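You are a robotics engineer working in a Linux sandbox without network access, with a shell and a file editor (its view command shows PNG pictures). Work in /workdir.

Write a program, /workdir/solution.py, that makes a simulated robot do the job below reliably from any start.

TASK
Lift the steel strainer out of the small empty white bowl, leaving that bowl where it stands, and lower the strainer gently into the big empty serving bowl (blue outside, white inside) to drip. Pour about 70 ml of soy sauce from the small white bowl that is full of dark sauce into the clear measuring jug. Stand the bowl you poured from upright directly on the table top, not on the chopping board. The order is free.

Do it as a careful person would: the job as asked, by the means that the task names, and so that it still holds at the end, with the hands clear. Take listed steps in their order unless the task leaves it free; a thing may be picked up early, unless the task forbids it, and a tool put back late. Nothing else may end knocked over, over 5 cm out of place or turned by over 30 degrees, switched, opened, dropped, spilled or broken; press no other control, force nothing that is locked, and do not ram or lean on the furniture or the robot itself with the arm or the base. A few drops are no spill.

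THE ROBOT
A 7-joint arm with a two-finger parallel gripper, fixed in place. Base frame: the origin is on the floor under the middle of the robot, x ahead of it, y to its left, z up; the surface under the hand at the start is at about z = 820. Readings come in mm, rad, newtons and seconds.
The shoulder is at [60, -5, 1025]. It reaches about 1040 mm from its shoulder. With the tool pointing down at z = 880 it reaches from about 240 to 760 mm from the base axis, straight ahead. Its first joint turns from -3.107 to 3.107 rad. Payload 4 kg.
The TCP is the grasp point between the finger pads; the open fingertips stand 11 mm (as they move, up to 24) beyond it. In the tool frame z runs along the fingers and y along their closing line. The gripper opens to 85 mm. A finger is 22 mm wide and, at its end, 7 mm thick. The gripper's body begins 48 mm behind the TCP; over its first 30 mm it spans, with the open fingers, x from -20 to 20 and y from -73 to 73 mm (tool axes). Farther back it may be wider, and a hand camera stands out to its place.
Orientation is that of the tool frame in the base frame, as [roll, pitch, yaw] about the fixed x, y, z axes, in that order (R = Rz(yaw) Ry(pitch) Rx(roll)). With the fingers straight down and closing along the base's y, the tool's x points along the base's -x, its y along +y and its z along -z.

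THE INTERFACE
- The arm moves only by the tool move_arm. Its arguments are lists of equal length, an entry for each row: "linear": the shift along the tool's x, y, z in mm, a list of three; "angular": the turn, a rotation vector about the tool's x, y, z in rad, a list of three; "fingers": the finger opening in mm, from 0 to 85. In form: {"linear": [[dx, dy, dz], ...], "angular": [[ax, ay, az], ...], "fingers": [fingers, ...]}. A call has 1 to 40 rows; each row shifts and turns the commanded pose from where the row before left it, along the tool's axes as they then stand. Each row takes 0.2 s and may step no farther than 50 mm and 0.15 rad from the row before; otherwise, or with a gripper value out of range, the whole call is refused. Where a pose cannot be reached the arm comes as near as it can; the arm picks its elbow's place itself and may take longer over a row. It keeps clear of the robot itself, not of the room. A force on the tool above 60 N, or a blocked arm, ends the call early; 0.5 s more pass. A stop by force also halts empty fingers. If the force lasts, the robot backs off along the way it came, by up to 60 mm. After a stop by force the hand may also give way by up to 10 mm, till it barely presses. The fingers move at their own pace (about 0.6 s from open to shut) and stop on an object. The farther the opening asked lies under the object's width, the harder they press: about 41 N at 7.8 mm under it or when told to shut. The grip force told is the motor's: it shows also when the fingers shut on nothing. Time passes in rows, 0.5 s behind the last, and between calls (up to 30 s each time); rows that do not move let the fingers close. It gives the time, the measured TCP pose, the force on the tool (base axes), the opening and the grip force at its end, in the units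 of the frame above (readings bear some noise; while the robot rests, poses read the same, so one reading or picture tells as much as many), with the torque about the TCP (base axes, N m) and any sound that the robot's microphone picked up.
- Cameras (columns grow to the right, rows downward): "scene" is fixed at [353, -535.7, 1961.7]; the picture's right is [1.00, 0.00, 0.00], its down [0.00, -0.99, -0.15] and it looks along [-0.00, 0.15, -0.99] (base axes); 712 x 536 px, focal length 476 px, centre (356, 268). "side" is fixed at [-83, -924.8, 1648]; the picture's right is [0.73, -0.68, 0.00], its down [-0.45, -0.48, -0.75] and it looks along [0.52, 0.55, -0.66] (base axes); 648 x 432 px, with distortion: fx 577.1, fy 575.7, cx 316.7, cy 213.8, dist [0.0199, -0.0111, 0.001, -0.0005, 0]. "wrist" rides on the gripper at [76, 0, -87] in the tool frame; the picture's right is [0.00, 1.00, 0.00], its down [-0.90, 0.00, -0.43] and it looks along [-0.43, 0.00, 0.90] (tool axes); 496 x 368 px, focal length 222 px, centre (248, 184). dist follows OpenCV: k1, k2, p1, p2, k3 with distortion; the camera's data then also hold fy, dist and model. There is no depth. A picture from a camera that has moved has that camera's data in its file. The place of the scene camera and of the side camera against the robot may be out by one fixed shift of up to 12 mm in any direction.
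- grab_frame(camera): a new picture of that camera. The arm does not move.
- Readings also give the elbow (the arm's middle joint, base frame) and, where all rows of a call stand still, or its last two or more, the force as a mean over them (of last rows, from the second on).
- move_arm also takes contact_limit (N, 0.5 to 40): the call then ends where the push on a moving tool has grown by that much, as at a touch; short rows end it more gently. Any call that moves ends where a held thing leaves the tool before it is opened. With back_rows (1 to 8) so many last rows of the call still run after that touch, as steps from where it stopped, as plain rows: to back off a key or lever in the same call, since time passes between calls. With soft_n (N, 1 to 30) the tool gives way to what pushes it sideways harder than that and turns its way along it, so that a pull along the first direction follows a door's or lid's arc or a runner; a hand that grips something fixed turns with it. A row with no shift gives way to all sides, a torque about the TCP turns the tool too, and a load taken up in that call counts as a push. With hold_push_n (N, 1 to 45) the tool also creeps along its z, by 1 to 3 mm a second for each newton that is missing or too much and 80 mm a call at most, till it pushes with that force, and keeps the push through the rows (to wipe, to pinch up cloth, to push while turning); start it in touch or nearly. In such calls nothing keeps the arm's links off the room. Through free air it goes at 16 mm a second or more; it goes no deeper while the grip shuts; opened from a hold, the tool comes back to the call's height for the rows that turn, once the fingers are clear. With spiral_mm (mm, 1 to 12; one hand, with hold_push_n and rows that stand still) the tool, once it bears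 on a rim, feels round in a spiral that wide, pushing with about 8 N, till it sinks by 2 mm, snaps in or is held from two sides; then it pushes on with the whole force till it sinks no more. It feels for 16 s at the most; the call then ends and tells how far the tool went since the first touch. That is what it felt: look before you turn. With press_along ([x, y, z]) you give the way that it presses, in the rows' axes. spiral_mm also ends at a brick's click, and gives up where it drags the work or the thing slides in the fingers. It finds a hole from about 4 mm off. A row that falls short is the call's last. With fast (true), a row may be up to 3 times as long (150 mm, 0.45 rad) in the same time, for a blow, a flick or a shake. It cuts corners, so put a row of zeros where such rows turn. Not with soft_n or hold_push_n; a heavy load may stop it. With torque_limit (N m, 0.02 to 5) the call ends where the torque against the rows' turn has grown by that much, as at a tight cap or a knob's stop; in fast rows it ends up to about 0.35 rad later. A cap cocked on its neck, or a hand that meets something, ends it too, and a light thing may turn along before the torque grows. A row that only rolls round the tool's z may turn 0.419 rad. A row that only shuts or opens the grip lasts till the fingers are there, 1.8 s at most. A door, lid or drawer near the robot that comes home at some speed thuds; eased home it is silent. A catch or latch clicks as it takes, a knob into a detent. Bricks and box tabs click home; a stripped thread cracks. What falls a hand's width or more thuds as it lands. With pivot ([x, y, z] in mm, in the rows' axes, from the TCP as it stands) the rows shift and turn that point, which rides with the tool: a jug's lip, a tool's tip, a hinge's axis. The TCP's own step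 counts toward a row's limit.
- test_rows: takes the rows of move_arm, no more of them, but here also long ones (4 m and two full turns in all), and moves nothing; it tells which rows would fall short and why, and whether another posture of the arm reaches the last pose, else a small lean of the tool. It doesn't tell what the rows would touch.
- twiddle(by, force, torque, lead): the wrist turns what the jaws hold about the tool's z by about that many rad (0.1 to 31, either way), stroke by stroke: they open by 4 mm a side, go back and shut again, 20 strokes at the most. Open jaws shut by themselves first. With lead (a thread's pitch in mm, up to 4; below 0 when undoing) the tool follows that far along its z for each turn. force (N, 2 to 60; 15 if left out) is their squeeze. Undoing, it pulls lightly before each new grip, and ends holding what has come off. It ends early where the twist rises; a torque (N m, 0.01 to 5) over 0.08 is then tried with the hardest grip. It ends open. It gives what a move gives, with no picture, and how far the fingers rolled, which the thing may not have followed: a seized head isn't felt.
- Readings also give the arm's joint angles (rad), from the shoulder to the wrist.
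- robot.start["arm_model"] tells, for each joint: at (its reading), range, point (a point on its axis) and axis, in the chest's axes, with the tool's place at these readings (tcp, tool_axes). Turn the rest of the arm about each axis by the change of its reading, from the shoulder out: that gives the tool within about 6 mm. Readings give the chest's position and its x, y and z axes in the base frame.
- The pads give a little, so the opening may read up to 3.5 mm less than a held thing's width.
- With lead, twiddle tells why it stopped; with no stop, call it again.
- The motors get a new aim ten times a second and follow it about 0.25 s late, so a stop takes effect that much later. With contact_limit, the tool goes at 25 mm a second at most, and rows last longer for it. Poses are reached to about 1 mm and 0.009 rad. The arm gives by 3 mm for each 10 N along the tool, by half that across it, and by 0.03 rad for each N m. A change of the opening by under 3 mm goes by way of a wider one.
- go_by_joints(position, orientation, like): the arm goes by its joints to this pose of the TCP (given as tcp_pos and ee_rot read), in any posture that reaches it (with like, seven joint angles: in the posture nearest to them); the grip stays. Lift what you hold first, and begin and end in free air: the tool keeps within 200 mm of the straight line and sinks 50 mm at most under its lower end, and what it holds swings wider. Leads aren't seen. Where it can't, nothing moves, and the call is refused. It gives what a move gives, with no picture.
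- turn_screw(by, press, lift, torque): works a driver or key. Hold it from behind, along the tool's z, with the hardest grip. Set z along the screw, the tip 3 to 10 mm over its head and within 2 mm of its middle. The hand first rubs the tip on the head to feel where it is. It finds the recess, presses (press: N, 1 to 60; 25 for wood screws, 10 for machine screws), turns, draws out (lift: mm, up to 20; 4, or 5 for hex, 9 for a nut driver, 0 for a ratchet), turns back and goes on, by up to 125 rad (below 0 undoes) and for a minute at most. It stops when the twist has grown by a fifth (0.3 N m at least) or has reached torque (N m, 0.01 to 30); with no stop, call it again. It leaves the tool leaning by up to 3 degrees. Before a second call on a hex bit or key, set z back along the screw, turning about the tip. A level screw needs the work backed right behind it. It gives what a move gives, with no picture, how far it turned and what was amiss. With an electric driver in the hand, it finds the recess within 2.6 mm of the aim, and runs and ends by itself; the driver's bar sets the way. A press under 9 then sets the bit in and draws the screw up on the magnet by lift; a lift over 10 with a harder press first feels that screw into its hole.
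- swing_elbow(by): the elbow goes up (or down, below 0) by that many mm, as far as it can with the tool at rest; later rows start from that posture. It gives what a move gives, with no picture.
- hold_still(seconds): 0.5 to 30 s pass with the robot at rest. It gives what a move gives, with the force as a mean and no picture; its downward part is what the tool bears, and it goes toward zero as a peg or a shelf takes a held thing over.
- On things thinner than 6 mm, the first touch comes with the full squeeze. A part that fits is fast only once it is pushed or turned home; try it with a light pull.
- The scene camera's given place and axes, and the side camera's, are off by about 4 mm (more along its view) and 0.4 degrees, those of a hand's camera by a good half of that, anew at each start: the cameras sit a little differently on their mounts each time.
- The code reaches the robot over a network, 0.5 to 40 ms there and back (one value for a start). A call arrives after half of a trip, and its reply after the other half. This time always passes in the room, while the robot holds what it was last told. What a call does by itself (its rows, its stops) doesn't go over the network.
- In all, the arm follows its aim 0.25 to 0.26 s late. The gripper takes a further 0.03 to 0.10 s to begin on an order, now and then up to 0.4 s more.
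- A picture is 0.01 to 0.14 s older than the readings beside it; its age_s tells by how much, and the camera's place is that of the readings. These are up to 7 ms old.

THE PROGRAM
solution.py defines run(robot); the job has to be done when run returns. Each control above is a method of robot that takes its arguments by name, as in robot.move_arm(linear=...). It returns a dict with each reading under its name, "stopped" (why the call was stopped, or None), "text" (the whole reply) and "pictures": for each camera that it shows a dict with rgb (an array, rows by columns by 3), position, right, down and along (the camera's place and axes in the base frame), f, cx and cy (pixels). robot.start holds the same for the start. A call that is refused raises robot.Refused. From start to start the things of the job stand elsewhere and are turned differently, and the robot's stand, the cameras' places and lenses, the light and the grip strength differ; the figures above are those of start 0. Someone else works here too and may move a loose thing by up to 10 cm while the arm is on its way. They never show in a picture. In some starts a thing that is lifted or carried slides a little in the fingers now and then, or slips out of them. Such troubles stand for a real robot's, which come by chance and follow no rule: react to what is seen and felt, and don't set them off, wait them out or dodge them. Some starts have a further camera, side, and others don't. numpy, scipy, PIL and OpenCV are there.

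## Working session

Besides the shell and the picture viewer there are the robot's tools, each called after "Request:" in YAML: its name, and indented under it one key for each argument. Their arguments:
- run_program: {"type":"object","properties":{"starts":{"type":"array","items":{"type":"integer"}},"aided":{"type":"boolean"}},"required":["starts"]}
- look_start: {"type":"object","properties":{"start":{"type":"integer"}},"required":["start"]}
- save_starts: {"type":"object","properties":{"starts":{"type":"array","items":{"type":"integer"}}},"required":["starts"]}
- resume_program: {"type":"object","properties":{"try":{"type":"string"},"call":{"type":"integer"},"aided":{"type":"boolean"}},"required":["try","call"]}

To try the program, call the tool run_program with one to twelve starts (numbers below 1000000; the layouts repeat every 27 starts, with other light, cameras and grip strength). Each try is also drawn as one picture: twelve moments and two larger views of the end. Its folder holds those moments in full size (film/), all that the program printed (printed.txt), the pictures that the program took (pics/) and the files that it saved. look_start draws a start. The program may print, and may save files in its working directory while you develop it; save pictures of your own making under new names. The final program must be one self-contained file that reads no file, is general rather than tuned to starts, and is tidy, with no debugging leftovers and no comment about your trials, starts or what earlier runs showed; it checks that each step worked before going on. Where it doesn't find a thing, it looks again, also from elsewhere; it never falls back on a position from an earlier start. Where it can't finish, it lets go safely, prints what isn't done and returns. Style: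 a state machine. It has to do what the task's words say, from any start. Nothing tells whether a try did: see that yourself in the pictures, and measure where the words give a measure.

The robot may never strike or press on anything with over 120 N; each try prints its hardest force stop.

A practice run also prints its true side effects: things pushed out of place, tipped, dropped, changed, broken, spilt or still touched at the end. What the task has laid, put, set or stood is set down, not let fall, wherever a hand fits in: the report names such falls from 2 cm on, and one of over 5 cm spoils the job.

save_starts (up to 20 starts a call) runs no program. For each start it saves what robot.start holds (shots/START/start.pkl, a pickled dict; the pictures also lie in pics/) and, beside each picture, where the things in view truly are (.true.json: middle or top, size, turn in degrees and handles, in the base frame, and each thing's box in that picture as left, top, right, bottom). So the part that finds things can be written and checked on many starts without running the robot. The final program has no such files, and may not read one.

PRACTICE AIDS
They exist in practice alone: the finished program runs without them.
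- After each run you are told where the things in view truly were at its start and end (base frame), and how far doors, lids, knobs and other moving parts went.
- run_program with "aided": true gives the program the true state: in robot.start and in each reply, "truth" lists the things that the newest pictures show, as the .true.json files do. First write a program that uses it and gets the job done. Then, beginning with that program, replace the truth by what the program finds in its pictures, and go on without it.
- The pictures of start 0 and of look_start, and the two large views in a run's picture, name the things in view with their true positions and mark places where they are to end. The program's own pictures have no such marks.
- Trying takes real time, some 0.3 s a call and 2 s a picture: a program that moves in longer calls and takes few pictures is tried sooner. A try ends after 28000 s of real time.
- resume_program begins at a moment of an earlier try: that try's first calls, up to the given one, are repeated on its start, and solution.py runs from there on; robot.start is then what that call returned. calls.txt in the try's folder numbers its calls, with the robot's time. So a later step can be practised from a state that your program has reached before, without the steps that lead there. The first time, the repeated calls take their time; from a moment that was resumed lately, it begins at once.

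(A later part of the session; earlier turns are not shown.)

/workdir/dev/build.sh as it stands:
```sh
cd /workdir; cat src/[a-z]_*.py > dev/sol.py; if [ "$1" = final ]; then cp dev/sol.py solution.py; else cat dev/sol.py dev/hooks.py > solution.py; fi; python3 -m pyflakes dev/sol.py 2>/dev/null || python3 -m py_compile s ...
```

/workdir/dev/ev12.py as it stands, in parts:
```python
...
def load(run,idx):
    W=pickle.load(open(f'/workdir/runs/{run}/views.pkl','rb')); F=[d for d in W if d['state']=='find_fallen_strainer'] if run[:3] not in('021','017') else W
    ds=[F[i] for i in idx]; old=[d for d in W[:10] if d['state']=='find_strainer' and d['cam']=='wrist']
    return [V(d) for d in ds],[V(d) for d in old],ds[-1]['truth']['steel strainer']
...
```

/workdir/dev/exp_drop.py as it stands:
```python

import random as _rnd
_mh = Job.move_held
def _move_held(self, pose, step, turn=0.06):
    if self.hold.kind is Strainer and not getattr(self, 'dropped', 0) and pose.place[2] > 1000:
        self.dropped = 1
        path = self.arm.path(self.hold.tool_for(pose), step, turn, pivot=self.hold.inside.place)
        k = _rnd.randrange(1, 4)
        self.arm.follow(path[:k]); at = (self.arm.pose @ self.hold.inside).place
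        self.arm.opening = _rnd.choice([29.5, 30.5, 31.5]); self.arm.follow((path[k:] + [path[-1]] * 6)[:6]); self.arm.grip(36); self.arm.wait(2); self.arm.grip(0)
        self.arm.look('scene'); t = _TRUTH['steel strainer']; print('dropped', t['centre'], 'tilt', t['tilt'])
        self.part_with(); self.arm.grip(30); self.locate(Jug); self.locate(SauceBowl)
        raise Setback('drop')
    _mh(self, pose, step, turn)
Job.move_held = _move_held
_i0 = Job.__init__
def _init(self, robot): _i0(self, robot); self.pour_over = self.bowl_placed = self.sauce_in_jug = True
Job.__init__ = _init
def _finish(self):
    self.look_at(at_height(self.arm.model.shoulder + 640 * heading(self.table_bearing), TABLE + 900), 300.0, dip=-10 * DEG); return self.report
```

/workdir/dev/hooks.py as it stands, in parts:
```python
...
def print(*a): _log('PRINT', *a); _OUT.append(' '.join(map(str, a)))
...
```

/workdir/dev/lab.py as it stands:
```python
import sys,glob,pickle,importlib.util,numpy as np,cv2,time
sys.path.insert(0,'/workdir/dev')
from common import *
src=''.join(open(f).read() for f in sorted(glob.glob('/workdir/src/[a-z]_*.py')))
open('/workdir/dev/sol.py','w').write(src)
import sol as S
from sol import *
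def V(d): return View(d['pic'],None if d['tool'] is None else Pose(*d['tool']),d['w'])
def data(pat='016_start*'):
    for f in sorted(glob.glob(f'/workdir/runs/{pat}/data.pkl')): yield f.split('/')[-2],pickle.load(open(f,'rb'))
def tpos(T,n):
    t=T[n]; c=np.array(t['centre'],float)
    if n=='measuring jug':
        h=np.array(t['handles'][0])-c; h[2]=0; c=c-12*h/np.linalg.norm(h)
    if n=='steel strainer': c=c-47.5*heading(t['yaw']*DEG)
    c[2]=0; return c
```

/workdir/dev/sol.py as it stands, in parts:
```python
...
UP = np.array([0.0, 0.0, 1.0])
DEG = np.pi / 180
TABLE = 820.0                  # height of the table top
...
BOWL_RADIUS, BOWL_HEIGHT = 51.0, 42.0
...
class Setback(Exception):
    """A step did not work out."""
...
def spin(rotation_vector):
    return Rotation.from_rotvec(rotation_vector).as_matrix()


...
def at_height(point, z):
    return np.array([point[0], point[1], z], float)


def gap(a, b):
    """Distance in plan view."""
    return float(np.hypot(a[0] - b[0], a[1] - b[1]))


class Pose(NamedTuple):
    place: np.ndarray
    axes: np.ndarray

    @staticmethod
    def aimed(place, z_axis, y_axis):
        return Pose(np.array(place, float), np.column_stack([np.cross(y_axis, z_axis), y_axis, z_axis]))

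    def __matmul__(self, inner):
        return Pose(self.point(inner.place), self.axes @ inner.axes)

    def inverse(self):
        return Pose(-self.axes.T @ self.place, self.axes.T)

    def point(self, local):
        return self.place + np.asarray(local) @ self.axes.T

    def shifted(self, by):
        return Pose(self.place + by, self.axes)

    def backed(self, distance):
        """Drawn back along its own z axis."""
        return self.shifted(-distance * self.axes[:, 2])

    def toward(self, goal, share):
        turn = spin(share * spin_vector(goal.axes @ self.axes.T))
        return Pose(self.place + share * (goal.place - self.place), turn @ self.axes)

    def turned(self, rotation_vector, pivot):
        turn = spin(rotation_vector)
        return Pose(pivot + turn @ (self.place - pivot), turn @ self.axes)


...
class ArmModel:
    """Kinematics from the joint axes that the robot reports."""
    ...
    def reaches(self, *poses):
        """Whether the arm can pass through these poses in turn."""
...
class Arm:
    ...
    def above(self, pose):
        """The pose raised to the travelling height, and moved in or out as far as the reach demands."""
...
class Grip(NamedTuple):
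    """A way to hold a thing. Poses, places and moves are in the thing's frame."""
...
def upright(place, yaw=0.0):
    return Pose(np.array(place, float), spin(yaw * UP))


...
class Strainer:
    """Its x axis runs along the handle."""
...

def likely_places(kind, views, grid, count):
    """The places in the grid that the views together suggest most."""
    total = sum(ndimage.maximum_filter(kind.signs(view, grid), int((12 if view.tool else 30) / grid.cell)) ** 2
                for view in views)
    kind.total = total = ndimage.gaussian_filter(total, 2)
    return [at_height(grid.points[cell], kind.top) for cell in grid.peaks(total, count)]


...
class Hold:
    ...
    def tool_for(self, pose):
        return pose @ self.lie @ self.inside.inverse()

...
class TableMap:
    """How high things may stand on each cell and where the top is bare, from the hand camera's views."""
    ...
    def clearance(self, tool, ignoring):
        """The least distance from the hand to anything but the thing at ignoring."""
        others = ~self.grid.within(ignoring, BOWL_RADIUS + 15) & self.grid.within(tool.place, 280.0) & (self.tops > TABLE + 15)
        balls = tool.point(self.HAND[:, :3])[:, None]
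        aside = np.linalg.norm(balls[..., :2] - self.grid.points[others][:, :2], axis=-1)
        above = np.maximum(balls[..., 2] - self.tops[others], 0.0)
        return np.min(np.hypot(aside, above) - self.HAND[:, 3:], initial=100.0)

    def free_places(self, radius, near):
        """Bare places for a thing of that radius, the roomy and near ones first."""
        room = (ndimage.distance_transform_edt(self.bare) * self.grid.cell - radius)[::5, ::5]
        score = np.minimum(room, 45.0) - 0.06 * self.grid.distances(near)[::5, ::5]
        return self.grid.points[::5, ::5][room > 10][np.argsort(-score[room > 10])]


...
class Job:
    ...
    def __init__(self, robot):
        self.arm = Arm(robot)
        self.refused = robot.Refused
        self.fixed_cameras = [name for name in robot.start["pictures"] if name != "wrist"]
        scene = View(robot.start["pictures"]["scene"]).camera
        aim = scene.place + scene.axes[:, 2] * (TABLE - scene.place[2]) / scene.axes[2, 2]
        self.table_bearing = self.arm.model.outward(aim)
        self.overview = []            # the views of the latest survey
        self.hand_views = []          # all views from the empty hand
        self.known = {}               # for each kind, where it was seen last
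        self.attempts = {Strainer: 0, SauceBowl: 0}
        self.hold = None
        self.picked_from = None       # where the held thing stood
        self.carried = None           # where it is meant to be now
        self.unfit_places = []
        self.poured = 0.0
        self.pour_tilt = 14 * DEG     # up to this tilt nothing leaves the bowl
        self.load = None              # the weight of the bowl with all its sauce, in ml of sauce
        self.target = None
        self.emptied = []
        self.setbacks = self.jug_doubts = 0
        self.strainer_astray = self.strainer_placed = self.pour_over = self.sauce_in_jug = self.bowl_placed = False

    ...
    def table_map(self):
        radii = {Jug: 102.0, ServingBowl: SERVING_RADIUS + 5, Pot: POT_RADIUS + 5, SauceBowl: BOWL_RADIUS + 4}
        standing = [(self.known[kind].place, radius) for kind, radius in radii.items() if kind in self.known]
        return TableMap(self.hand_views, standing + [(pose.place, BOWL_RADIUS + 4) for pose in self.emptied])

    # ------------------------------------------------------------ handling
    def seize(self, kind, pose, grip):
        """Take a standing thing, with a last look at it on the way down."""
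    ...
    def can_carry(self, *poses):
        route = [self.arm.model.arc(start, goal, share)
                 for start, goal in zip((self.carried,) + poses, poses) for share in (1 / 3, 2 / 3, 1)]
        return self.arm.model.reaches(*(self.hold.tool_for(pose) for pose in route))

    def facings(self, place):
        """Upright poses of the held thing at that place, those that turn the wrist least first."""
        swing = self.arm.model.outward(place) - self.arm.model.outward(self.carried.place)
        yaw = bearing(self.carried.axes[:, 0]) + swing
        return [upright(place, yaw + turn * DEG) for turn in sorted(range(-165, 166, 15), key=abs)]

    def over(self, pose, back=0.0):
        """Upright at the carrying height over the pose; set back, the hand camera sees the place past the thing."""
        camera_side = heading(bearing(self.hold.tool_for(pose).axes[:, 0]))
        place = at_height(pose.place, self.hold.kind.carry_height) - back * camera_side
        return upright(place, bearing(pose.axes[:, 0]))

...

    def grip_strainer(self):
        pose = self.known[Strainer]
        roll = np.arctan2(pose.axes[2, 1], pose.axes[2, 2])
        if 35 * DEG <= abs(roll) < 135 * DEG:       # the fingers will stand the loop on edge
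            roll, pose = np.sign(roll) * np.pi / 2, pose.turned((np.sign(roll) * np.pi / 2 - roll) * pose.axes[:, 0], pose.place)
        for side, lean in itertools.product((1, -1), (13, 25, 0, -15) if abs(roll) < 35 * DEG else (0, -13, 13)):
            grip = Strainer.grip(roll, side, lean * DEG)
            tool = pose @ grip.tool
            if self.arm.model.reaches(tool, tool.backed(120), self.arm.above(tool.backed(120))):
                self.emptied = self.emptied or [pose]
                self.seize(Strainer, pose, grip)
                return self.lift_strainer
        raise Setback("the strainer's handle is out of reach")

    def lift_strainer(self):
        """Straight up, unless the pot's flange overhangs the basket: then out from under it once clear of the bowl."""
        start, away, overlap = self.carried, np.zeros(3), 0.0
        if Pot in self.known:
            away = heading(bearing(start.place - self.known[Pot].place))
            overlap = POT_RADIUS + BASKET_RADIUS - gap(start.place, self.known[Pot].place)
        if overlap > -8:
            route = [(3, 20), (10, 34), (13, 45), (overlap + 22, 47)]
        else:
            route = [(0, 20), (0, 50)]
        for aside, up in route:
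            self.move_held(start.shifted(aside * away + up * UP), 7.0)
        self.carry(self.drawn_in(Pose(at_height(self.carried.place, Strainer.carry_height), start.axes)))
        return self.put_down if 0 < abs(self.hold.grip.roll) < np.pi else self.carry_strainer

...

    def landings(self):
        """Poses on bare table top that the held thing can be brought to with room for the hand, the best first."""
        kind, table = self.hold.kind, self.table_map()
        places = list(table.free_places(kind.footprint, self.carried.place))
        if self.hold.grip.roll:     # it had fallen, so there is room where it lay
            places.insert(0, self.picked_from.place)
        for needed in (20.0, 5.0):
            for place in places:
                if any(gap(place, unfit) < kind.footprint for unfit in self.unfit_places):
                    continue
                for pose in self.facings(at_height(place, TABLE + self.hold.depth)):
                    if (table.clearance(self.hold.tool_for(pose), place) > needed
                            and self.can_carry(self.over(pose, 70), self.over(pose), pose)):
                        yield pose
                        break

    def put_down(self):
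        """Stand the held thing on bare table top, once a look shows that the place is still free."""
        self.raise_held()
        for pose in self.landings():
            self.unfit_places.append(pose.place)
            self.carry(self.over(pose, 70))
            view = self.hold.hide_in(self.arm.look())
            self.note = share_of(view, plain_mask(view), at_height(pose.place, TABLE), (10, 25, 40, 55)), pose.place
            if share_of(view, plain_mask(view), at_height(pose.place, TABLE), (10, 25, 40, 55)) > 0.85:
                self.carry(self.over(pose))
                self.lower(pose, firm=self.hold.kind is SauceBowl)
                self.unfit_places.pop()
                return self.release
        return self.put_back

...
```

View /workdir/runs/027_start0/film.png

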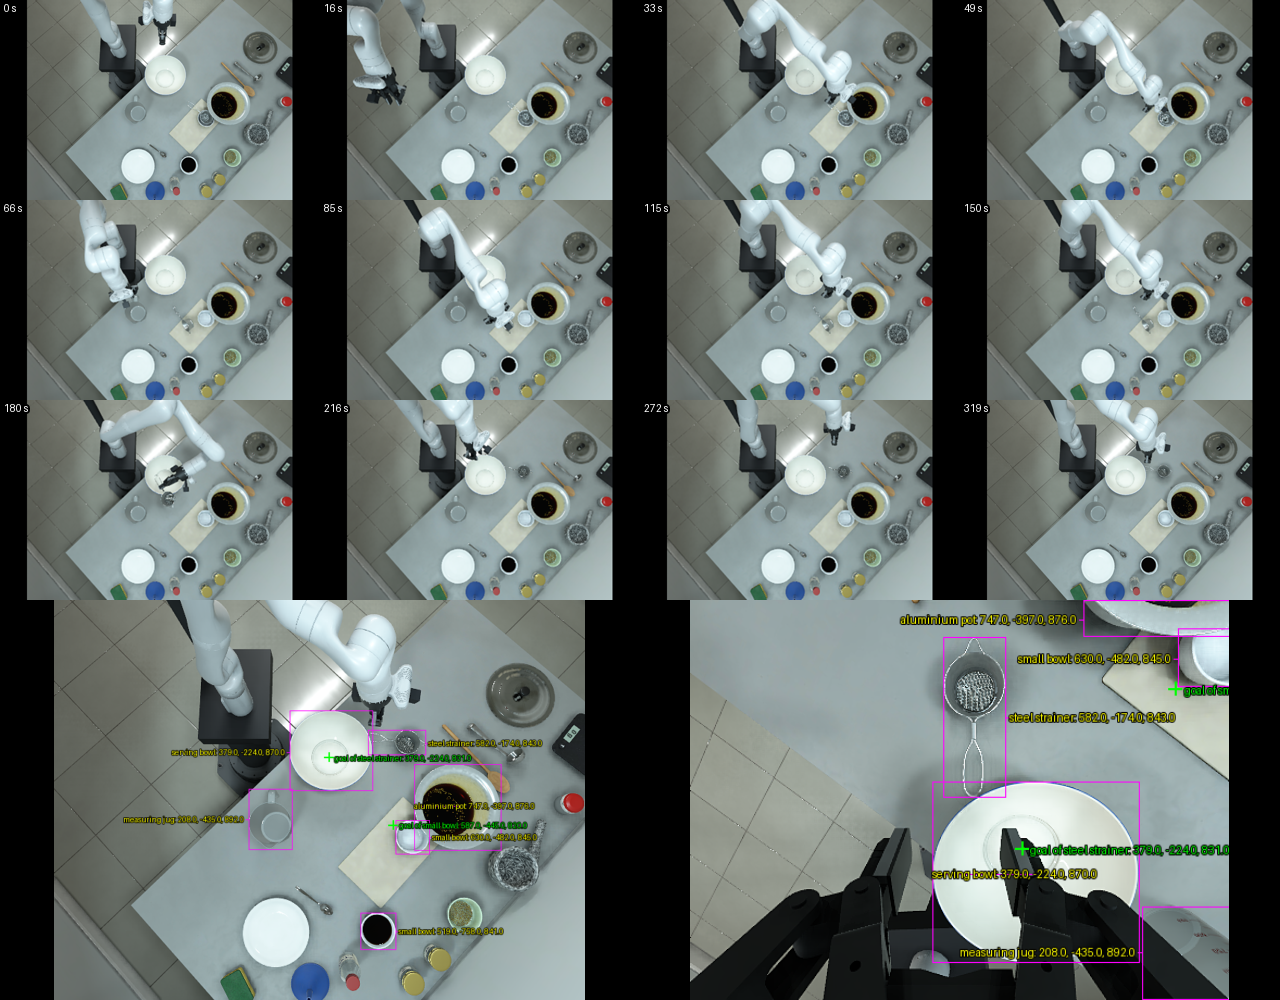

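```bash
cd /workdir; grep "STATE\|note\|PRINT\|stopped" runs/027_start0/log.txt | cut -c1-150; echo;  grep -A14 "STATE lift_strainer" runs/027_start27/log.txt | cut -c1-150 | tail -32
```

```text
STATE choose 0.0
STATE find_strainer 1.2
   notes 0.36686678981937604 
STATE grip_strainer 27.7
STATE lift_strainer 44.7
PRINT dropped [497.0, -480.0, 848.0] tilt 76
PRINT lift_strainer: drop
STATE recover 72.8
STATE choose 74.7
STATE find_strainer 75.4
   notes 0.36817849445812806 [1.0, 1.0, 1.0, 1.0]
STATE find_fallen_strainer 79.4
   note find_fallen_strainer (array([ 503., -525.,  866.,  119.,   15.,  -73.]), array([0.34], dtype=float32))
STATE grip_strainer 138.8
STATE lift_strainer 166.0
STATE put_down 172.4
   note put_down (np.float32(1.0), array([ 632.48, -198.27,  873.52]))
STATE release 204.7
STATE choose 212.1
STATE find_strainer 213.0
   notes 0.33561037561576357 [1.0, 1.0, 1.0, 1.0]
STATE find_fallen_strainer 216.3
   note find_fallen_strainer (array([ 628., -180.,  862.,  171.,   -1.,   -5.]), array([0.42], dtype=float32))
STATE grip_strainer 226.7
  move 245.4 [498.3, -168.2, 943.6] F [0.3, 0.7, 1.4] w 48.0 stopped in row 10: the force on the tool changed by as much as was asked; the commanded p
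PRINT grip_strainer: a move ended early (stopped in row 10: the force on the tool changed by as much as was asked; the commanded pose now lies on the 
STATE recover 245.4
STATE choose 248.5
STATE find_strainer 249.4
   notes 0.3522969263136289 [1.0, 1.0, 1.0, 1.0]
STATE find_fallen_strainer 251.1
   note find_fallen_strainer (array([ 628., -179.,  860.,  172.,   -3.,   -2.]), array([0.39], dtype=float32))
STATE grip_strainer 262.3
  move 280.6 [503.7, -164.1, 943.3] F [0.2, 0.7, 0.1] w 47.8 stopped in row 11: the force on the tool changed by as much as was asked; the commanded p
PRINT grip_strainer: a move ended early (stopped in row 11: the force on the tool changed by as much as was asked; the commanded pose now lies on the 
STATE recover 280.6
STATE choose 283.7
STATE find_strainer 284.6
   notes 0.4223320120073892 [1.0, 1.0, 1.0, 1.0]
STATE find_fallen_strainer 286.3
   note find_fallen_strainer (array([ 628., -179.,  861.,  172.,   -1.,   -7.]), array([0.43], dtype=float32))
STATE grip_strainer 297.5
  move 316.0 [499.0, -170.1, 944.3] F [-1.4, -0.2, 3.5] w 48.3 stopped in row 10: the force on the tool changed by as much as was asked; the commanded
PRINT grip_strainer: a move ended early (stopped in row 10: the force on the tool changed by as much as was asked; the commanded pose now lies on the 
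STATE recover 316.0
STATE choose 319.1
STATE finish 319.1
STATE report 319.1
PRINT Not done: the strainer is not in the serving bowl

--
STATE lift_strainer 133.8
  move 136.2 [483.1, -474.4, 875.9] F [-0.5, -0.2, 0.3] w 3.3   [-0.81, 0.74, 0.04, 1.36, -0.02, 0.78, -0.08]
  pic 27 wrist
   track [0.0, 0.0, 0.0] [0.0, 0.0, 0.0] tilt 90.2 0.5 TRUE tilt 91 err [ 9. -3.  0.]
  move 138.6 [483.5, -474.4, 904.1] F [0.0, -0.7, -0.5] w 0.0 stopped in row 7: the held thing left the tool; the commanded pose is now the measured o
PRINT lift_strainer: a move ended early (stopped in row 7: the held thing left the tool; the commanded pose is now the measured one)
STATE recover 138.6
  move 141.3 [476.4, -466.3, 948.2] F [0.4, -0.7, -0.2] w 0.0   [-0.8, 0.64, 0.05, 1.3, -0.02, 0.94, -0.08]
  move 143.5 [475.6, -464.9, 1100.3] F [0.7, -0.3, -0.5] w 0.0   [-0.8, 0.58, 0.07, 0.92, -0.02, 1.38, -0.07]
STATE choose 143.5
  move 144.4 [475.6, -464.9, 1100.3] F [-0.16, -0.29, -0.13] w 29.9   [-0.8, 0.58, 0.07, 0.92, -0.02, 1.38, -0.07]
STATE find_strainer 144.4
  go_b 147.0 [335.0, -195.2, 1147.6] F [-0.2, -1.0, 0.3] w 29.9   [-0.66, -0.12, -0.03, 1.67, -0.0, 1.35, 0.01]
  pic 28 wrist
   measure serving bowl [380.73, -227.03] -> ([379.4, -226.26], np.float64(0.0)) [0.97, 0.86, 0.0, 1.0]
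--
STATE lift_strainer 185.4
  move 187.1 [475.3, -463.6, 875.5] F [0.7, 0.2, -0.2] w 3.2   [-0.8, 0.72, 0.05, 1.41, -0.0, 0.76, -0.11]
  pic 34 wrist
   track [0.0, 0.0, 0.0] [0.0, 0.0, 0.0] tilt 90.0 0.57 TRUE tilt 91 err [11. -7. -0.]
  move 189.1 [474.8, -464.7, 905.2] F [-0.8, -1.2, 0.2] w 3.2   [-0.8, 0.68, 0.05, 1.37, -0.0, 0.83, -0.11]
  pic 35 wrist
   track [0.0, 0.0, 0.0] [0.0, 0.0, 0.0] tilt 90.0 0.62 TRUE tilt 90 err [11. -7. -1.]
  move 191.8 [475.6, -463.6, 1014.4] F [0.0, -0.4, -0.7] w 3.2   [-0.81, 0.59, 0.03, 1.17, 0.01, 1.12, -0.12]
  pic 36 wrist
   track [0.0, 0.0, 0.0] [0.0, 0.0, 0.0] tilt 90.0 0.59 TRUE tilt 90 err [11. -7. -0.]
STATE put_down 191.8
  move 195.7 [451.8, -431.4, 1024.0] F [-0.7, 0.2, 0.0] w 3.2   [-0.42, 0.72, 0.26, 1.05, 0.42, 1.45, -0.39]
  pic 37 wrist
   track [0.0, 0.0, 0.0] [0.0, 0.0, 0.0] tilt 57.3 0.53 TRUE tilt 58 err [ 9. -8. -4.]
  move 199.6 [431.0, -398.0, 1029.5] F [-0.1, 0.1, -0.9] w 3.2   [-0.21, 0.98, 0.42, 0.95, 0.67, 1.77, -0.44]
```

```bash
cd /workdir; python3 - <<'E'
s = open('src/f_job.py').read()
a = s.index("    def landings"); b = s.index("    def put_down")
s = s[:a] + '''    def landings(self):
        """Poses on bare table top that the held thing can be brought to with room for the hand, the best first."""
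        kind, table = self.hold.kind, self.table_map()
        for needed in (20.0, 5.0):
            for place in table.free_places(kind.footprint, self.carried.place):
                if any(gap(place, unfit) < kind.footprint for unfit in self.unfit_places):
                    continue
                for pose in self.facings(at_height(place, TABLE + self.hold.depth)):
                    tools = [self.hold.tool_for(pose)]
                    if kind is Strainer:    # it is to be taken up again
                        tools.append(pose @ Strainer.grips(0.0)[0].tool)
                    if (all(table.clearance(tool, place) > needed for tool in tools) and self.arm.model.reaches(tools[-1])
                            and self.can_carry(self.over(pose, 70), self.over(pose), pose)):
                        yield pose
                        break

''' + s[b:]
a = s.index("    def grip_strainer"); b = s.index("    def lift_strainer")
s = s[:a] + '''    def grip_strainer(self):
        pose = self.known[Strainer]
        roll = np.arctan2(pose.axes[2, 1], pose.axes[2, 2])
        if Strainer.on_its_side(roll):      # the fingers will stand the loop on edge
            on_edge = np.sign(roll) * np.pi / 2
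            roll, pose = on_edge, pose.turned((on_edge - roll) * pose.axes[:, 0], pose.place)
        grips = Strainer.grips(roll)
        if self.strainer_astray:
            table = self.table_map()
            grips.sort(key=lambda grip: -min(table.clearance(pose @ grip.tool, pose.place), 10.0))
        for grip in grips:
            tool = pose @ grip.tool
            if self.arm.model.reaches(tool, tool.backed(120), self.arm.above(tool.backed(120))):
                self.strainer_home = self.strainer_home or pose
                self.seize(Strainer, pose, grip)
                return self.lift_strainer
        raise Setback("the strainer's handle is out of reach")

''' + s[b:]
s = s.replace("        self.emptied = []\n", "        self.strainer_home = None     # its pose in the small bowl that stays\n")
s = s.replace("""        return TableMap(self.hand_views, standing + [(pose.place, BOWL_RADIUS + 4) for pose in self.emptied])
""", """        if self.strainer_home:
            standing.append((self.strainer_home.place, BOWL_RADIUS + 4))
        return TableMap(self.hand_views, standing)
""")
open('src/f_job.py', 'w').write(s)

s = open('src/d_things.py').read()
a = s.index("    @staticmethod\n    def grip(roll, side, lean)"); b = s.index("def likely_places")
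s = s[:a] + '''    @staticmethod
    def on_its_side(roll):
        return 35 * DEG <= abs(roll) < 135 * DEG

    @classmethod
    def grips(cls, roll):
        """Pinches from above on the strainer that lies rolled so about its handle, the most wanted first."""
        def pinches(pinch, short, held_roll, leans, *how):
            level = Pose(np.array(pinch, float), spin((-held_roll, 0.0, 0.0)))
            aims = [Pose.aimed(np.zeros(3), (-np.sin(lean), 0.0, -np.cos(lean)), (0.0, side, 0.0))
                    for side in (1, -1) for lean in np.array(leans) * DEG]
            return [Grip(level @ aim.backed(short), pinch, *how) for aim in aims]

        slides = np.diag([14 * DEG] * 3 + [5.0] * 3)
        if cls.on_its_side(roll):       # flat on the loop, to be put down so nearly upright that it rights itself
            return pinches((82, 0, 0), 12.0, roll, (0, -13, 13), np.zeros((1, 6)), 40, (24, 12, 0), (0.8, 8), (12, 26),
                           np.sign(roll) * 25 * DEG)
        if abs(roll) < np.pi / 2:       # across the loop
            return pinches((112, 0, -1), 8.0, 0.0, (13, 25, 0, -15), slides[[0, 1, 3, 5]], 48, (37, 32, 0), (24, 33),
                           (34, 40))
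        # round the upturned basket
        return pinches((0, 0, -16), 12.0, np.pi, (0, -13, 13), slides[[1, 5]], 85, (76, 0), (55, 78), (78, 85), np.pi)


''' + s[b:]
open('src/d_things.py', 'w').write(s)
E
sh dev/build.sh; cat dev/sol.py dev/exp_drop.py dev/hooks.py > solution.py
```

```text
(no output)
```

Request:
run_program:
  starts: [0,27,2,4,11]
  aided: true

```text
start 0: the program ran to its end; ended at 152 s after 97 calls; force stops 0; side effects: none; picture: runs/028_start0/film.png
truly, at the start (base frame, mm): steel strainer middle [595.0, -447.0, 851.0], turned 142.0 degrees; serving bowl middle [379.0, -223.0, 870.0], turned -139.0 degrees; small bowl middle [519.0, -758.0, 841.0], turned 61.0 degrees; measuring jug middle [208.0, -435.0, 892.0], turned 89.0 degrees; work table top [587.0, -445.0, 820.0], turned -135.0 degrees
truly, at the end (base frame, mm): steel strainer middle [366.0, -212.0, 861.0], turned 147.0 degrees; serving bowl middle [379.0, -223.0, 870.0], turned -139.0 degrees; small bowl middle [519.0, -758.0, 841.0], turned 61.0 degrees; measuring jug middle [208.0, -435.0, 892.0], turned 89.0 degrees; work table top [587.0, -445.0, 820.0], turned -135.0 degrees
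dropped [557.0, -468.0, 889.0] tilt 0 | lift_strainer: drop | Done; about 0 ml poured. tilt 14.0

start 27: the program ran to its end; ended at 338 s after 205 calls; force stops 0; side effects: none; picture: runs/028_start27/film.png
truly, at the start (base frame, mm): steel strainer middle [595.0, -447.0, 851.0], turned 142.0 degrees; serving bowl middle [379.0, -223.0, 870.0], turned -139.0 degrees; small bowl middle [519.0, -758.0, 841.0], turned 61.0 degrees; measuring jug middle [208.0, -435.0, 892.0], turned 89.0 degrees; work table top [587.0, -445.0, 820.0], turned -135.0 degrees
truly, at the end (base frame, mm): steel strainer middle [363.0, -226.0, 860.0], turned -177.0 degrees; serving bowl middle [379.0, -223.0, 870.0], turned -139.0 degrees; small bowl middle [519.0, -758.0, 841.0], turned 61.0 degrees; measuring jug middle [208.0, -435.0, 892.0], turned 89.0 degrees; work table top [587.0, -445.0, 820.0], turned -135.0 degrees
dropped [503.0, -486.0, 848.0] tilt 76 | lift_strainer: drop | slid strainer [-4.43, -1.4, -1.02] | Done; about 0 ml poured. tilt 14.0

start 2: the program ran to its end; ended at 385 s after 208 calls; force stops 0; side effects: none; picture: runs/028_start2/film.png
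truly, at the start (base frame, mm): steel strainer middle [595.0, -376.0, 851.0], turned 142.0 degrees; serving bowl middle [568.0, 19.0, 870.0], turned 130.0 degrees; small bowl middle [609.0, -655.0, 841.0], turned -123.0 degrees; measuring jug middle [302.0, -180.0, 892.0], turned 18.0 degrees; work table top [587.0, -375.0, 820.0], turned -135.0 degrees
truly, at the end (base frame, mm): steel strainer middle [551.0, 16.0, 860.0], turned -168.0 degrees; serving bowl middle [568.0, 19.0, 870.0], turned 130.0 degrees; small bowl middle [609.0, -655.0, 841.0], turned -123.0 degrees; measuring jug middle [302.0, -180.0, 892.0], turned 18.0 degrees; work table top [587.0, -375.0, 820.0], turned -135.0 degrees
truly, parts that move: right table drawer slides from 0 (shut) to 320 (open) mm: 0 at the start, 0 to 0 on the way, 0 at the end; left table drawer slides from 0 (shut) to 320 (open) mm: 0 at the start, 0 to 0 on the way, 0 at the end
dropped [501.0, -407.0, 848.0] tilt 76 | lift_strainer: drop | Done; about 0 ml poured. tilt 14.0

start 4: the program ran to its end; ended at 249 s after 157 calls; force stops 0; side effects: none; picture: runs/028_start4/film.png
truly, at the start (base frame, mm): steel strainer middle [637.0, 55.0, 851.0], turned -173.0 degrees; serving bowl middle [375.0, 152.0, 870.0], turned -179.0 degrees; small bowl middle [472.0, -89.0, 841.0], turned -9.0 degrees; measuring jug middle [304.0, -345.0, 892.0], turned -53.0 degrees; work table top [630.0, 50.0, 820.0], turned -90.0 degrees
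truly, at the end (base frame, mm): steel strainer middle [369.0, 136.0, 860.0], turned -121.0 degrees; serving bowl middle [375.0, 152.0, 870.0], turned -179.0 degrees; small bowl middle [472.0, -89.0, 841.0], turned -9.0 degrees; measuring jug middle [304.0, -345.0, 892.0], turned -53.0 degrees; work table top [630.0, 50.0, 820.0], turned -90.0 degrees
dropped [599.0, -37.0, 848.0] tilt 76 | lift_strainer: drop | Done; about 0 ml poured. tilt 14.0

start 11: the program ran to its end; ended at 413 s after 254 calls; force stops 0; side effects: none; picture: runs/028_start11/film.png
truly, at the start (base frame, mm): steel strainer middle [525.0, -376.0, 851.0], turned 142.0 degrees; serving bowl middle [401.0, -139.0, 870.0], turned -44.0 degrees; small bowl middle [412.0, -513.0, 845.0], turned -109.0 degrees; measuring jug middle [207.0, -359.0, 892.0], turned -101.0 degrees; work table top [516.0, -375.0, 820.0], turned -135.0 degrees
truly, at the end (base frame, mm): steel strainer middle [441.0, -402.0, 848.0], turned 134.0 degrees; serving bowl middle [401.0, -139.0, 870.0], turned -44.0 degrees; small bowl middle [412.0, -513.0, 845.0], turned -109.0 degrees; measuring jug middle [207.0, -359.0, 892.0], turned -101.0 degrees; work table top [516.0, -375.0, 820.0], turned -135.0 degrees; chopping board middle [504.0, -455.0, 822.0], turned 47.0 degrees; small bowl middle [559.0, -411.0, 845.0], turned 46.0 degrees; aluminium pot middle [676.0, -326.0, 876.0], turned 47.0 degrees; teaspoon middle [258.0, -605.0, 827.0], turned -35.0 degrees; lid middle [361.0, -785.0, 998.0], turned -147.0 degrees
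truly, parts that move: right table drawer slides from 0 (shut) to 320 (open) mm: 0 at the start, 0 to 0 on the way, 0 at the end; left table drawer slides from 0 (shut) to 320 (open) mm: 0 at the start, 0 to 0 on the way, 0 at the end
dropped [434.0, -416.0, 848.0] tilt 76 | lift_strainer: drop | Not done: the strainer is not in the serving bowl tilt 14.0
```

```bash
cd /workdir; grep "STATE\|note\|PRINT\|stopped" runs/028_start11/log.txt | cut -c1-150 | head -30; cat > dev/ev13.py <<'E'
from lab import *
import sys
np.set_printoptions(precision=2,suppress=True,linewidth=200)
W=pickle.load(open(f'/workdir/runs/028_start11/views.pkl','rb'))
k=next(i for i,d in enumerate(W) if d['state']=='put_down')
T=W[k]['truth']
views=[V(d) for d in W[:k] if d['cam']=='wrist' and d['inside'] is None and d['state'] in('find_strainer','find_fallen_strainer','lift_strainer')]
g=lambda n,z:at_height(T[n]['centre'],z)
st=[(g('serving bowl',920),128),(g('aluminium pot',931),129),(g('empty bowl',866),55),(g('measuring jug',965),102),(g('small bowl',864),55)]
t=TableMap(views,st); P=t.free_places(55,np.array(T['steel strainer']['centre']))
print(len(views),t.bare.sum(),len(P),P[:30,:2].tolist())
st0=pickle.load(open('/workdir/shots/11/start.pkl','rb')); M=ArmModel(st0)
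inside=Pose(*W[k]['inside']); 
for sg in (1,-1):
  lie=Pose(np.zeros(3),spin((sg*25*DEG,0,0)))
  if (upright((0,0,0))@lie@inside.inverse()).axes[2,2]>0: continue
  for p in P[::3]:
    row=[]
    for yaw in range(0,360,30):
        pose=upright(at_height(p,873),yaw*DEG); tool=pose@lie@inside.inverse()
        row.append(f"{t.clearance(tool,p):4.0f}{'R' if M.reaches(tool) else '.'}{'U' if M.reaches(tool.shifted(150*UP)) else '.'}")
    print(p[:2].round(),' '.join(row))
im=np.dstack([(t.tops-820)/200*255,t.bare*255,np.zeros_like(t.tops)]).astype(np.uint8)[::-1]
cv2.imwrite('t.png',cv2.resize(im,None,fx=2.5,fy=2.5,interpolation=0))
E
cd dev; python3 ev13.py
```

```text
STATE choose 0.0
STATE find_strainer 1.1
   notes 0.3561598804392447 
STATE grip_strainer 22.4
STATE lift_strainer 38.5
PRINT dropped [434.0, -416.0, 848.0] tilt 76
PRINT lift_strainer: drop
STATE recover 64.1
STATE choose 65.6
STATE find_strainer 66.3
   notes 0.3550117379926108 [0.96, 1.0, 0.79, 1.0]
STATE find_fallen_strainer 68.7
   note find_fallen_strainer (array([ 441., -463.,  863.,  122.,   16.,  -76.]), array([0.38], dtype=float32))
STATE grip_strainer 99.9
STATE lift_strainer 127.0
STATE put_down 133.2
STATE put_back 140.8
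  move 158.1 [398.4, -388.9, 850.1] F [-0.5, 0.5, 0.9] w 2.4 stopped in row 19: the force on the tool changed by as much as was asked; the commanded p
STATE release 158.1
STATE choose 165.5
STATE find_strainer 166.4
   notes 0.360899976908867 [0.96, 1.0, 0.79, 1.0]
STATE find_fallen_strainer 169.0
   note find_fallen_strainer (array([ 449., -456.,  860.,  128.,   15.,  -76.]), array([0.37], dtype=float32))
STATE grip_strainer 179.8
STATE lift_strainer 207.3
STATE put_down 213.7
STATE put_back 221.3
  move 238.8 [399.0, -384.9, 849.4] F [-0.9, 0.1, 0.5] w 2.0 stopped in row 21: the force on the tool changed by as much as was asked; the commanded p
STATE release 238.8
14 7326 1 [[386.0, -339.6]]
[ 386. -340.]  -17..  -27..  -44..  -38..  -38RU  -38RU  -54..  -47..  -48RU  -40R.  -21R.  -27..
```

```bash
cd /workdir; sh dev/build.sh; cat dev/pours.py
```

```text
import sys,glob,re
for f in sorted(glob.glob(f'/workdir/runs/{sys.argv[1]}/log.txt')):
    out=[];tt=None;jug=[]
    for l in open(f):
        m=re.search(r'TRUE tilt (\d+)',l)
        if m: tt=m.group(1)
        m=re.match(r'\s+weigh \((\d+),\) ([\d.-]+) tilt ([\d.]+) load (\S+)',l)
        if m:
            out.append(f'L{float(m.group(2)):.0f}' if m.group(4)=='None' else f'{m.group(3)}({tt})/{m.group(1)}s:{float(m.group(4))-float(m.group(2)):.0f}')
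        m=re.search(r'still ([\d.-]+)',l)
        if m: jug.append(f'{float(m.group(1)):.2f}')
    print(f.split('/')[-2][4:],' '.join(out),'| jug',' '.join(jug))
```

Request:
run_program:
  starts: [137,147,141,149,150,151,152,153,154,155,156,157]
  aided: true

```text
start 137: the program ran to its end; ended at 527 s after 182 calls; force stops 0; side effects: none; picture: runs/029_start137/film.png
truly, at the start (base frame, mm): steel strainer middle [595.0, -376.0, 851.0], turned 142.0 degrees; serving bowl middle [568.0, 19.0, 870.0], turned 130.0 degrees; small bowl middle [609.0, -655.0, 841.0], turned -123.0 degrees; measuring jug middle [302.0, -180.0, 892.0], turned 18.0 degrees; work table top [587.0, -375.0, 820.0], turned -135.0 degrees
truly, at the end (base frame, mm): steel strainer middle [551.0, 17.0, 861.0], turned -177.0 degrees; serving bowl middle [568.0, 19.0, 870.0], turned 130.0 degrees; small bowl middle [353.0, -379.0, 841.0], turned -9.0 degrees; measuring jug middle [302.0, -180.0, 892.0], turned 18.0 degrees; work table top [587.0, -375.0, 820.0], turned -135.0 degrees
slid strainer [0.29, -6.15, 0.05] | lift_bowl: a move ended early (stopped in row 10: the held thing left the tool; the commanded pose is now the measured one) | slid sauce bowl [2.15, 3.91, 0.87] | Done; about 65 ml poured. tilt 29.4

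start 147: the program ran to its end; ended at 520 s after 154 calls; force stops 0; side effects: none; picture: runs/029_start147/film.png
truly, at the start (base frame, mm): steel strainer middle [489.0, -411.0, 851.0], turned 142.0 degrees; serving bowl middle [394.0, -134.0, 870.0], turned -43.0 degrees; small bowl middle [302.0, -423.0, 841.0], turned -35.0 degrees; measuring jug middle [48.0, -484.0, 892.0], turned 121.0 degrees; work table top [481.0, -410.0, 820.0], turned -135.0 degrees
truly, at the end (base frame, mm): steel strainer middle [377.0, -132.0, 861.0], turned -178.0 degrees; serving bowl middle [394.0, -134.0, 870.0], turned -43.0 degrees; small bowl middle [169.0, -308.0, 841.0], turned 90.0 degrees; measuring jug middle [48.0, -484.0, 892.0], turned 121.0 degrees; work table top [481.0, -410.0, 820.0], turned -135.0 degrees; teaspoon middle [223.0, -640.0, 827.0], turned -35.0 degrees; side plate middle [110.0, -732.0, 830.0], turned -135.0 degrees
Done; about 77 ml poured. tilt 32.5

start 141: the program ran to its end; ended at 871 s after 246 calls; force stops 0; side effects: spilled 71 ml or g; something was spilt; picture: runs/029_start141/film.png
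truly, at the start (base frame, mm): steel strainer middle [595.0, -376.0, 851.0], turned 142.0 degrees; serving bowl middle [469.0, -74.0, 870.0], turned -37.0 degrees; small bowl middle [671.0, -566.0, 841.0], turned -111.0 degrees; measuring jug middle [221.0, -370.0, 892.0], turned -155.0 degrees; work table top [587.0, -375.0, 820.0], turned -135.0 degrees
truly, at the end (base frame, mm): steel strainer middle [452.0, -71.0, 862.0], turned 169.0 degrees; serving bowl middle [469.0, -74.0, 870.0], turned -37.0 degrees; small bowl middle [436.0, -284.0, 841.0], turned -10.0 degrees; measuring jug middle [221.0, -370.0, 892.0], turned -155.0 degrees; work table top [587.0, -375.0, 820.0], turned -135.0 degrees; teaspoon middle [329.0, -605.0, 827.0], turned -35.0 degrees
lift_bowl: a move ended early (stopped in row 11: the held thing left the tool; the commanded pose is now the measured one) | lift_bowl: a move ended early (stopped in row 10: the held thing left the tool; the commanded pose is now the measured one) | slid sauce bowl [-3.79, -0.34, -0.01] | Not done: the pour is not as asked: about 47 ml left the bowl tilt 61.4

start 149: the program ran to its end; ended at 525 s after 156 calls; force stops 0; side effects: none; picture: runs/029_start149/film.png
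truly, at the start (base frame, mm): steel strainer middle [560.0, -411.0, 851.0], turned 142.0 degrees; serving bowl middle [542.0, 21.0, 870.0], turned 141.0 degrees; small bowl middle [492.0, -575.0, 845.0], turned -87.0 degrees; measuring jug middle [323.0, -443.0, 892.0], turned 26.0 degrees; work table top [552.0, -410.0, 820.0], turned -135.0 degrees
truly, at the end (base frame, mm): steel strainer middle [525.0, 20.0, 861.0], turned -172.0 degrees; serving bowl middle [542.0, 21.0, 870.0], turned 141.0 degrees; small bowl middle [363.0, -251.0, 841.0], turned 68.0 degrees; measuring jug middle [323.0, -443.0, 892.0], turned 26.0 degrees; work table top [552.0, -410.0, 820.0], turned -135.0 degrees; teaspoon middle [294.0, -640.0, 827.0], turned -35.0 degrees; chopping board middle [539.0, -490.0, 822.0], turned 47.0 degrees; small bowl middle [594.0, -446.0, 845.0], turned 47.0 degrees
slid sauce bowl [4.67, 1.26, -0.01] | Done; about 68 ml poured. tilt 33.3

start 150: the program ran to its end; ended at 528 s after 156 calls; force stops 0; side effects: none; picture: runs/029_start150/film.png
truly, at the start (base frame, mm): steel strainer middle [595.0, -376.0, 851.0], turned 142.0 degrees; serving bowl middle [530.0, -9.0, 870.0], turned 36.0 degrees; small bowl middle [543.0, -537.0, 845.0], turned 164.0 degrees; measuring jug middle [206.0, -388.0, 892.0], turned 126.0 degrees; work table top [587.0, -375.0, 820.0], turned -135.0 degrees
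truly, at the end (base frame, mm): steel strainer middle [513.0, -8.0, 860.0], turned 178.0 degrees; serving bowl middle [530.0, -9.0, 870.0], turned 36.0 degrees; small bowl middle [367.0, -271.0, 841.0], turned -41.0 degrees; measuring jug middle [206.0, -388.0, 892.0], turned 126.0 degrees; work table top [587.0, -375.0, 820.0], turned -135.0 degrees; teaspoon middle [329.0, -605.0, 827.0], turned -35.0 degrees
slid strainer [-3.41, -1.47, -0.79] | Done; about 73 ml poured. tilt 33.1

start 151: the program ran to its end; ended at 452 s after 146 calls; force stops 0; side effects: none; picture: runs/029_start151/film.png
truly, at the start (base frame, mm): steel strainer middle [737.0, 105.0, 851.0], turned -173.0 degrees; serving bowl middle [437.0, 288.0, 870.0], turned 75.0 degrees; small bowl middle [894.0, -187.0, 841.0], turned -162.0 degrees; measuring jug middle [428.0, -291.0, 892.0], turned -77.0 degrees; work table top [730.0, 100.0, 820.0], turned -90.0 degrees
truly, at the end (base frame, mm): steel strainer middle [424.0, 278.0, 861.0], turned -141.0 degrees; serving bowl middle [437.0, 288.0, 870.0], turned 75.0 degrees; small bowl middle [525.0, -100.0, 841.0], turned 176.0 degrees; measuring jug middle [428.0, -291.0, 892.0], turned -77.0 degrees; work table top [730.0, 100.0, 820.0], turned -90.0 degrees
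truly, parts that move: right table drawer slides from 0 (shut) to 320 (open) mm: 0 at the start, 0 to 0 on the way, 0 at the end
Done; about 70 ml poured. tilt 29.6

start 152: the program ran to its end; ended at 506 s after 150 calls; force stops 0; side effects: none; picture: runs/029_start152/film.png
truly, at the start (base frame, mm): steel strainer middle [687.0, 55.0, 851.0], turned -173.0 degrees; serving bowl middle [440.0, 270.0, 870.0], turned -90.0 degrees; small bowl middle [737.0, -101.0, 845.0], turned 100.0 degrees; measuring jug middle [411.0, 11.0, 892.0], turned 89.0 degrees; work table top [680.0, 50.0, 820.0], turned -90.0 degrees
truly, at the end (base frame, mm): steel strainer middle [428.0, 258.0, 861.0], turned -138.0 degrees; serving bowl middle [440.0, 270.0, 870.0], turned -90.0 degrees; small bowl middle [529.0, -157.0, 841.0], turned 139.0 degrees; measuring jug middle [411.0, 11.0, 892.0], turned 89.0 degrees; work table top [680.0, 50.0, 820.0], turned -90.0 degrees
slid sauce bowl [-3.38, -0.75, -0.03] | Done; about 65 ml poured. tilt 32.4

start 153: the program ran to its end; ended at 514 s after 150 calls; force stops 0; side effects: none; picture: runs/029_start153/film.png
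truly, at the start (base frame, mm): steel strainer middle [595.0, -376.0, 851.0], turned 142.0 degrees; serving bowl middle [423.0, -107.0, 870.0], turned -39.0 degrees; small bowl middle [554.0, -684.0, 841.0], turned -112.0 degrees; measuring jug middle [182.0, -323.0, 892.0], turned -62.0 degrees; work table top [587.0, -375.0, 820.0], turned -135.0 degrees
truly, at the end (base frame, mm): steel strainer middle [409.0, -98.0, 861.0], turned 148.0 degrees; serving bowl middle [423.0, -107.0, 870.0], turned -39.0 degrees; small bowl middle [315.0, -453.0, 841.0], turned -47.0 degrees; measuring jug middle [182.0, -323.0, 892.0], turned -62.0 degrees; work table top [587.0, -375.0, 820.0], turned -135.0 degrees; right table drawer middle [216.0, -450.0, 721.0], slid to 0.0 (shut 0.0, open 320.0)
truly, parts that move: left table drawer slides from 0 (shut) to 320 (open) mm: 0 at the start, 0 to 0 on the way, 0 at the end; right table drawer slides from 0 (shut) to 320 (open) mm: 0 at the start, 0 to 0 on the way, 0 at the end
Done; about 80 ml poured. tilt 32.8

start 154: the program ran to its end; ended at 442 s after 146 calls; force stops 0; side effects: none; picture: runs/029_start154/film.png
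truly, at the start (base frame, mm): steel strainer middle [631.0, -411.0, 851.0], turned 142.0 degrees; serving bowl middle [556.0, -31.0, 870.0], turned 47.0 degrees; small bowl middle [414.0, -451.0, 841.0], turned 167.0 degrees; measuring jug middle [320.0, -241.0, 892.0], turned -90.0 degrees; work table top [622.0, -410.0, 820.0], turned -135.0 degrees
truly, at the end (base frame, mm): steel strainer middle [539.0, -31.0, 861.0], turned 178.0 degrees; serving bowl middle [556.0, -31.0, 870.0], turned 47.0 degrees; small bowl middle [533.0, -267.0, 841.0], turned -102.0 degrees; measuring jug middle [320.0, -241.0, 892.0], turned -90.0 degrees; work table top [622.0, -410.0, 820.0], turned -135.0 degrees
Done; about 68 ml poured. tilt 32.3

start 155: the program ran to its end; ended at 451 s after 148 calls; force stops 0; side effects: none; picture: runs/029_start155/film.png
truly, at the start (base frame, mm): steel strainer middle [525.0, -376.0, 851.0], turned 142.0 degrees; serving bowl middle [432.0, -36.0, 870.0], turned -146.0 degrees; small bowl middle [461.0, -547.0, 845.0], turned 155.0 degrees; measuring jug middle [172.0, -331.0, 892.0], turned -142.0 degrees; work table top [516.0, -375.0, 820.0], turned -135.0 degrees
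truly, at the end (base frame, mm): steel strainer middle [416.0, -39.0, 860.0], turned -166.0 degrees; serving bowl middle [432.0, -36.0, 870.0], turned -146.0 degrees; small bowl middle [396.0, -266.0, 841.0], turned -102.0 degrees; measuring jug middle [172.0, -331.0, 892.0], turned -142.0 degrees; work table top [516.0, -375.0, 820.0], turned -135.0 degrees
slid strainer [-1.29, -7.46, -0.12] | slid sauce bowl [-7.14, -0.01, -0.05] | Done; about 74 ml poured. tilt 31.0

start 156: the program ran to its end; ended at 447 s after 144 calls; force stops 0; side effects: none; picture: runs/029_start156/film.png
truly, at the start (base frame, mm): steel strainer middle [560.0, -411.0, 851.0], turned 142.0 degrees; serving bowl middle [499.0, -63.0, 870.0], turned 144.0 degrees; small bowl middle [487.0, -566.0, 845.0], turned 13.0 degrees; measuring jug middle [325.0, -309.0, 892.0], turned -92.0 degrees; work table top [552.0, -410.0, 820.0], turned -135.0 degrees
truly, at the end (base frame, mm): steel strainer middle [482.0, -64.0, 861.0], turned 178.0 degrees; serving bowl middle [499.0, -63.0, 870.0], turned 144.0 degrees; small bowl middle [306.0, -488.0, 841.0], turned 66.0 degrees; measuring jug middle [325.0, -309.0, 892.0], turned -92.0 degrees; work table top [552.0, -410.0, 820.0], turned -135.0 degrees
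slid sauce bowl [-14.62, -0.28, 0.08] | Done; about 75 ml poured. tilt 32.4

start 157: the program ran to its end; ended at 449 s after 146 calls; force stops 0; side effects: none; picture: runs/029_start157/film.png
truly, at the start (base frame, mm): steel strainer middle [560.0, -411.0, 851.0], turned 142.0 degrees; serving bowl middle [371.0, -184.0, 870.0], turned -42.0 degrees; small bowl middle [554.0, -689.0, 841.0], turned -85.0 degrees; measuring jug middle [91.0, -487.0, 892.0], turned -112.0 degrees; work table top [552.0, -410.0, 820.0], turned -135.0 degrees
truly, at the end (base frame, mm): steel strainer middle [362.0, -170.0, 861.0], turned 124.0 degrees; serving bowl middle [371.0, -184.0, 870.0], turned -42.0 degrees; small bowl middle [327.0, -416.0, 841.0], turned -96.0 degrees; measuring jug middle [91.0, -487.0, 892.0], turned -112.0 degrees; work table top [552.0, -410.0, 820.0], turned -135.0 degrees; right table drawer middle [181.0, -485.0, 721.0], slid to 0.0 (shut 0.0, open 320.0); teaspoon middle [294.0, -640.0, 827.0], turned -35.0 degrees; side plate middle [180.0, -732.0, 830.0], turned -135.0 degrees
truly, parts that move: right table drawer slides from 0 (shut) to 320 (open) mm: 0 at the start, 0 to 0 on the way, 0 at the end; left table drawer slides from 0 (shut) to 320 (open) mm: 0 at the start, 0 to 0 on the way, 0 at the end
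Done; about 64 ml poured. tilt 31.5
```

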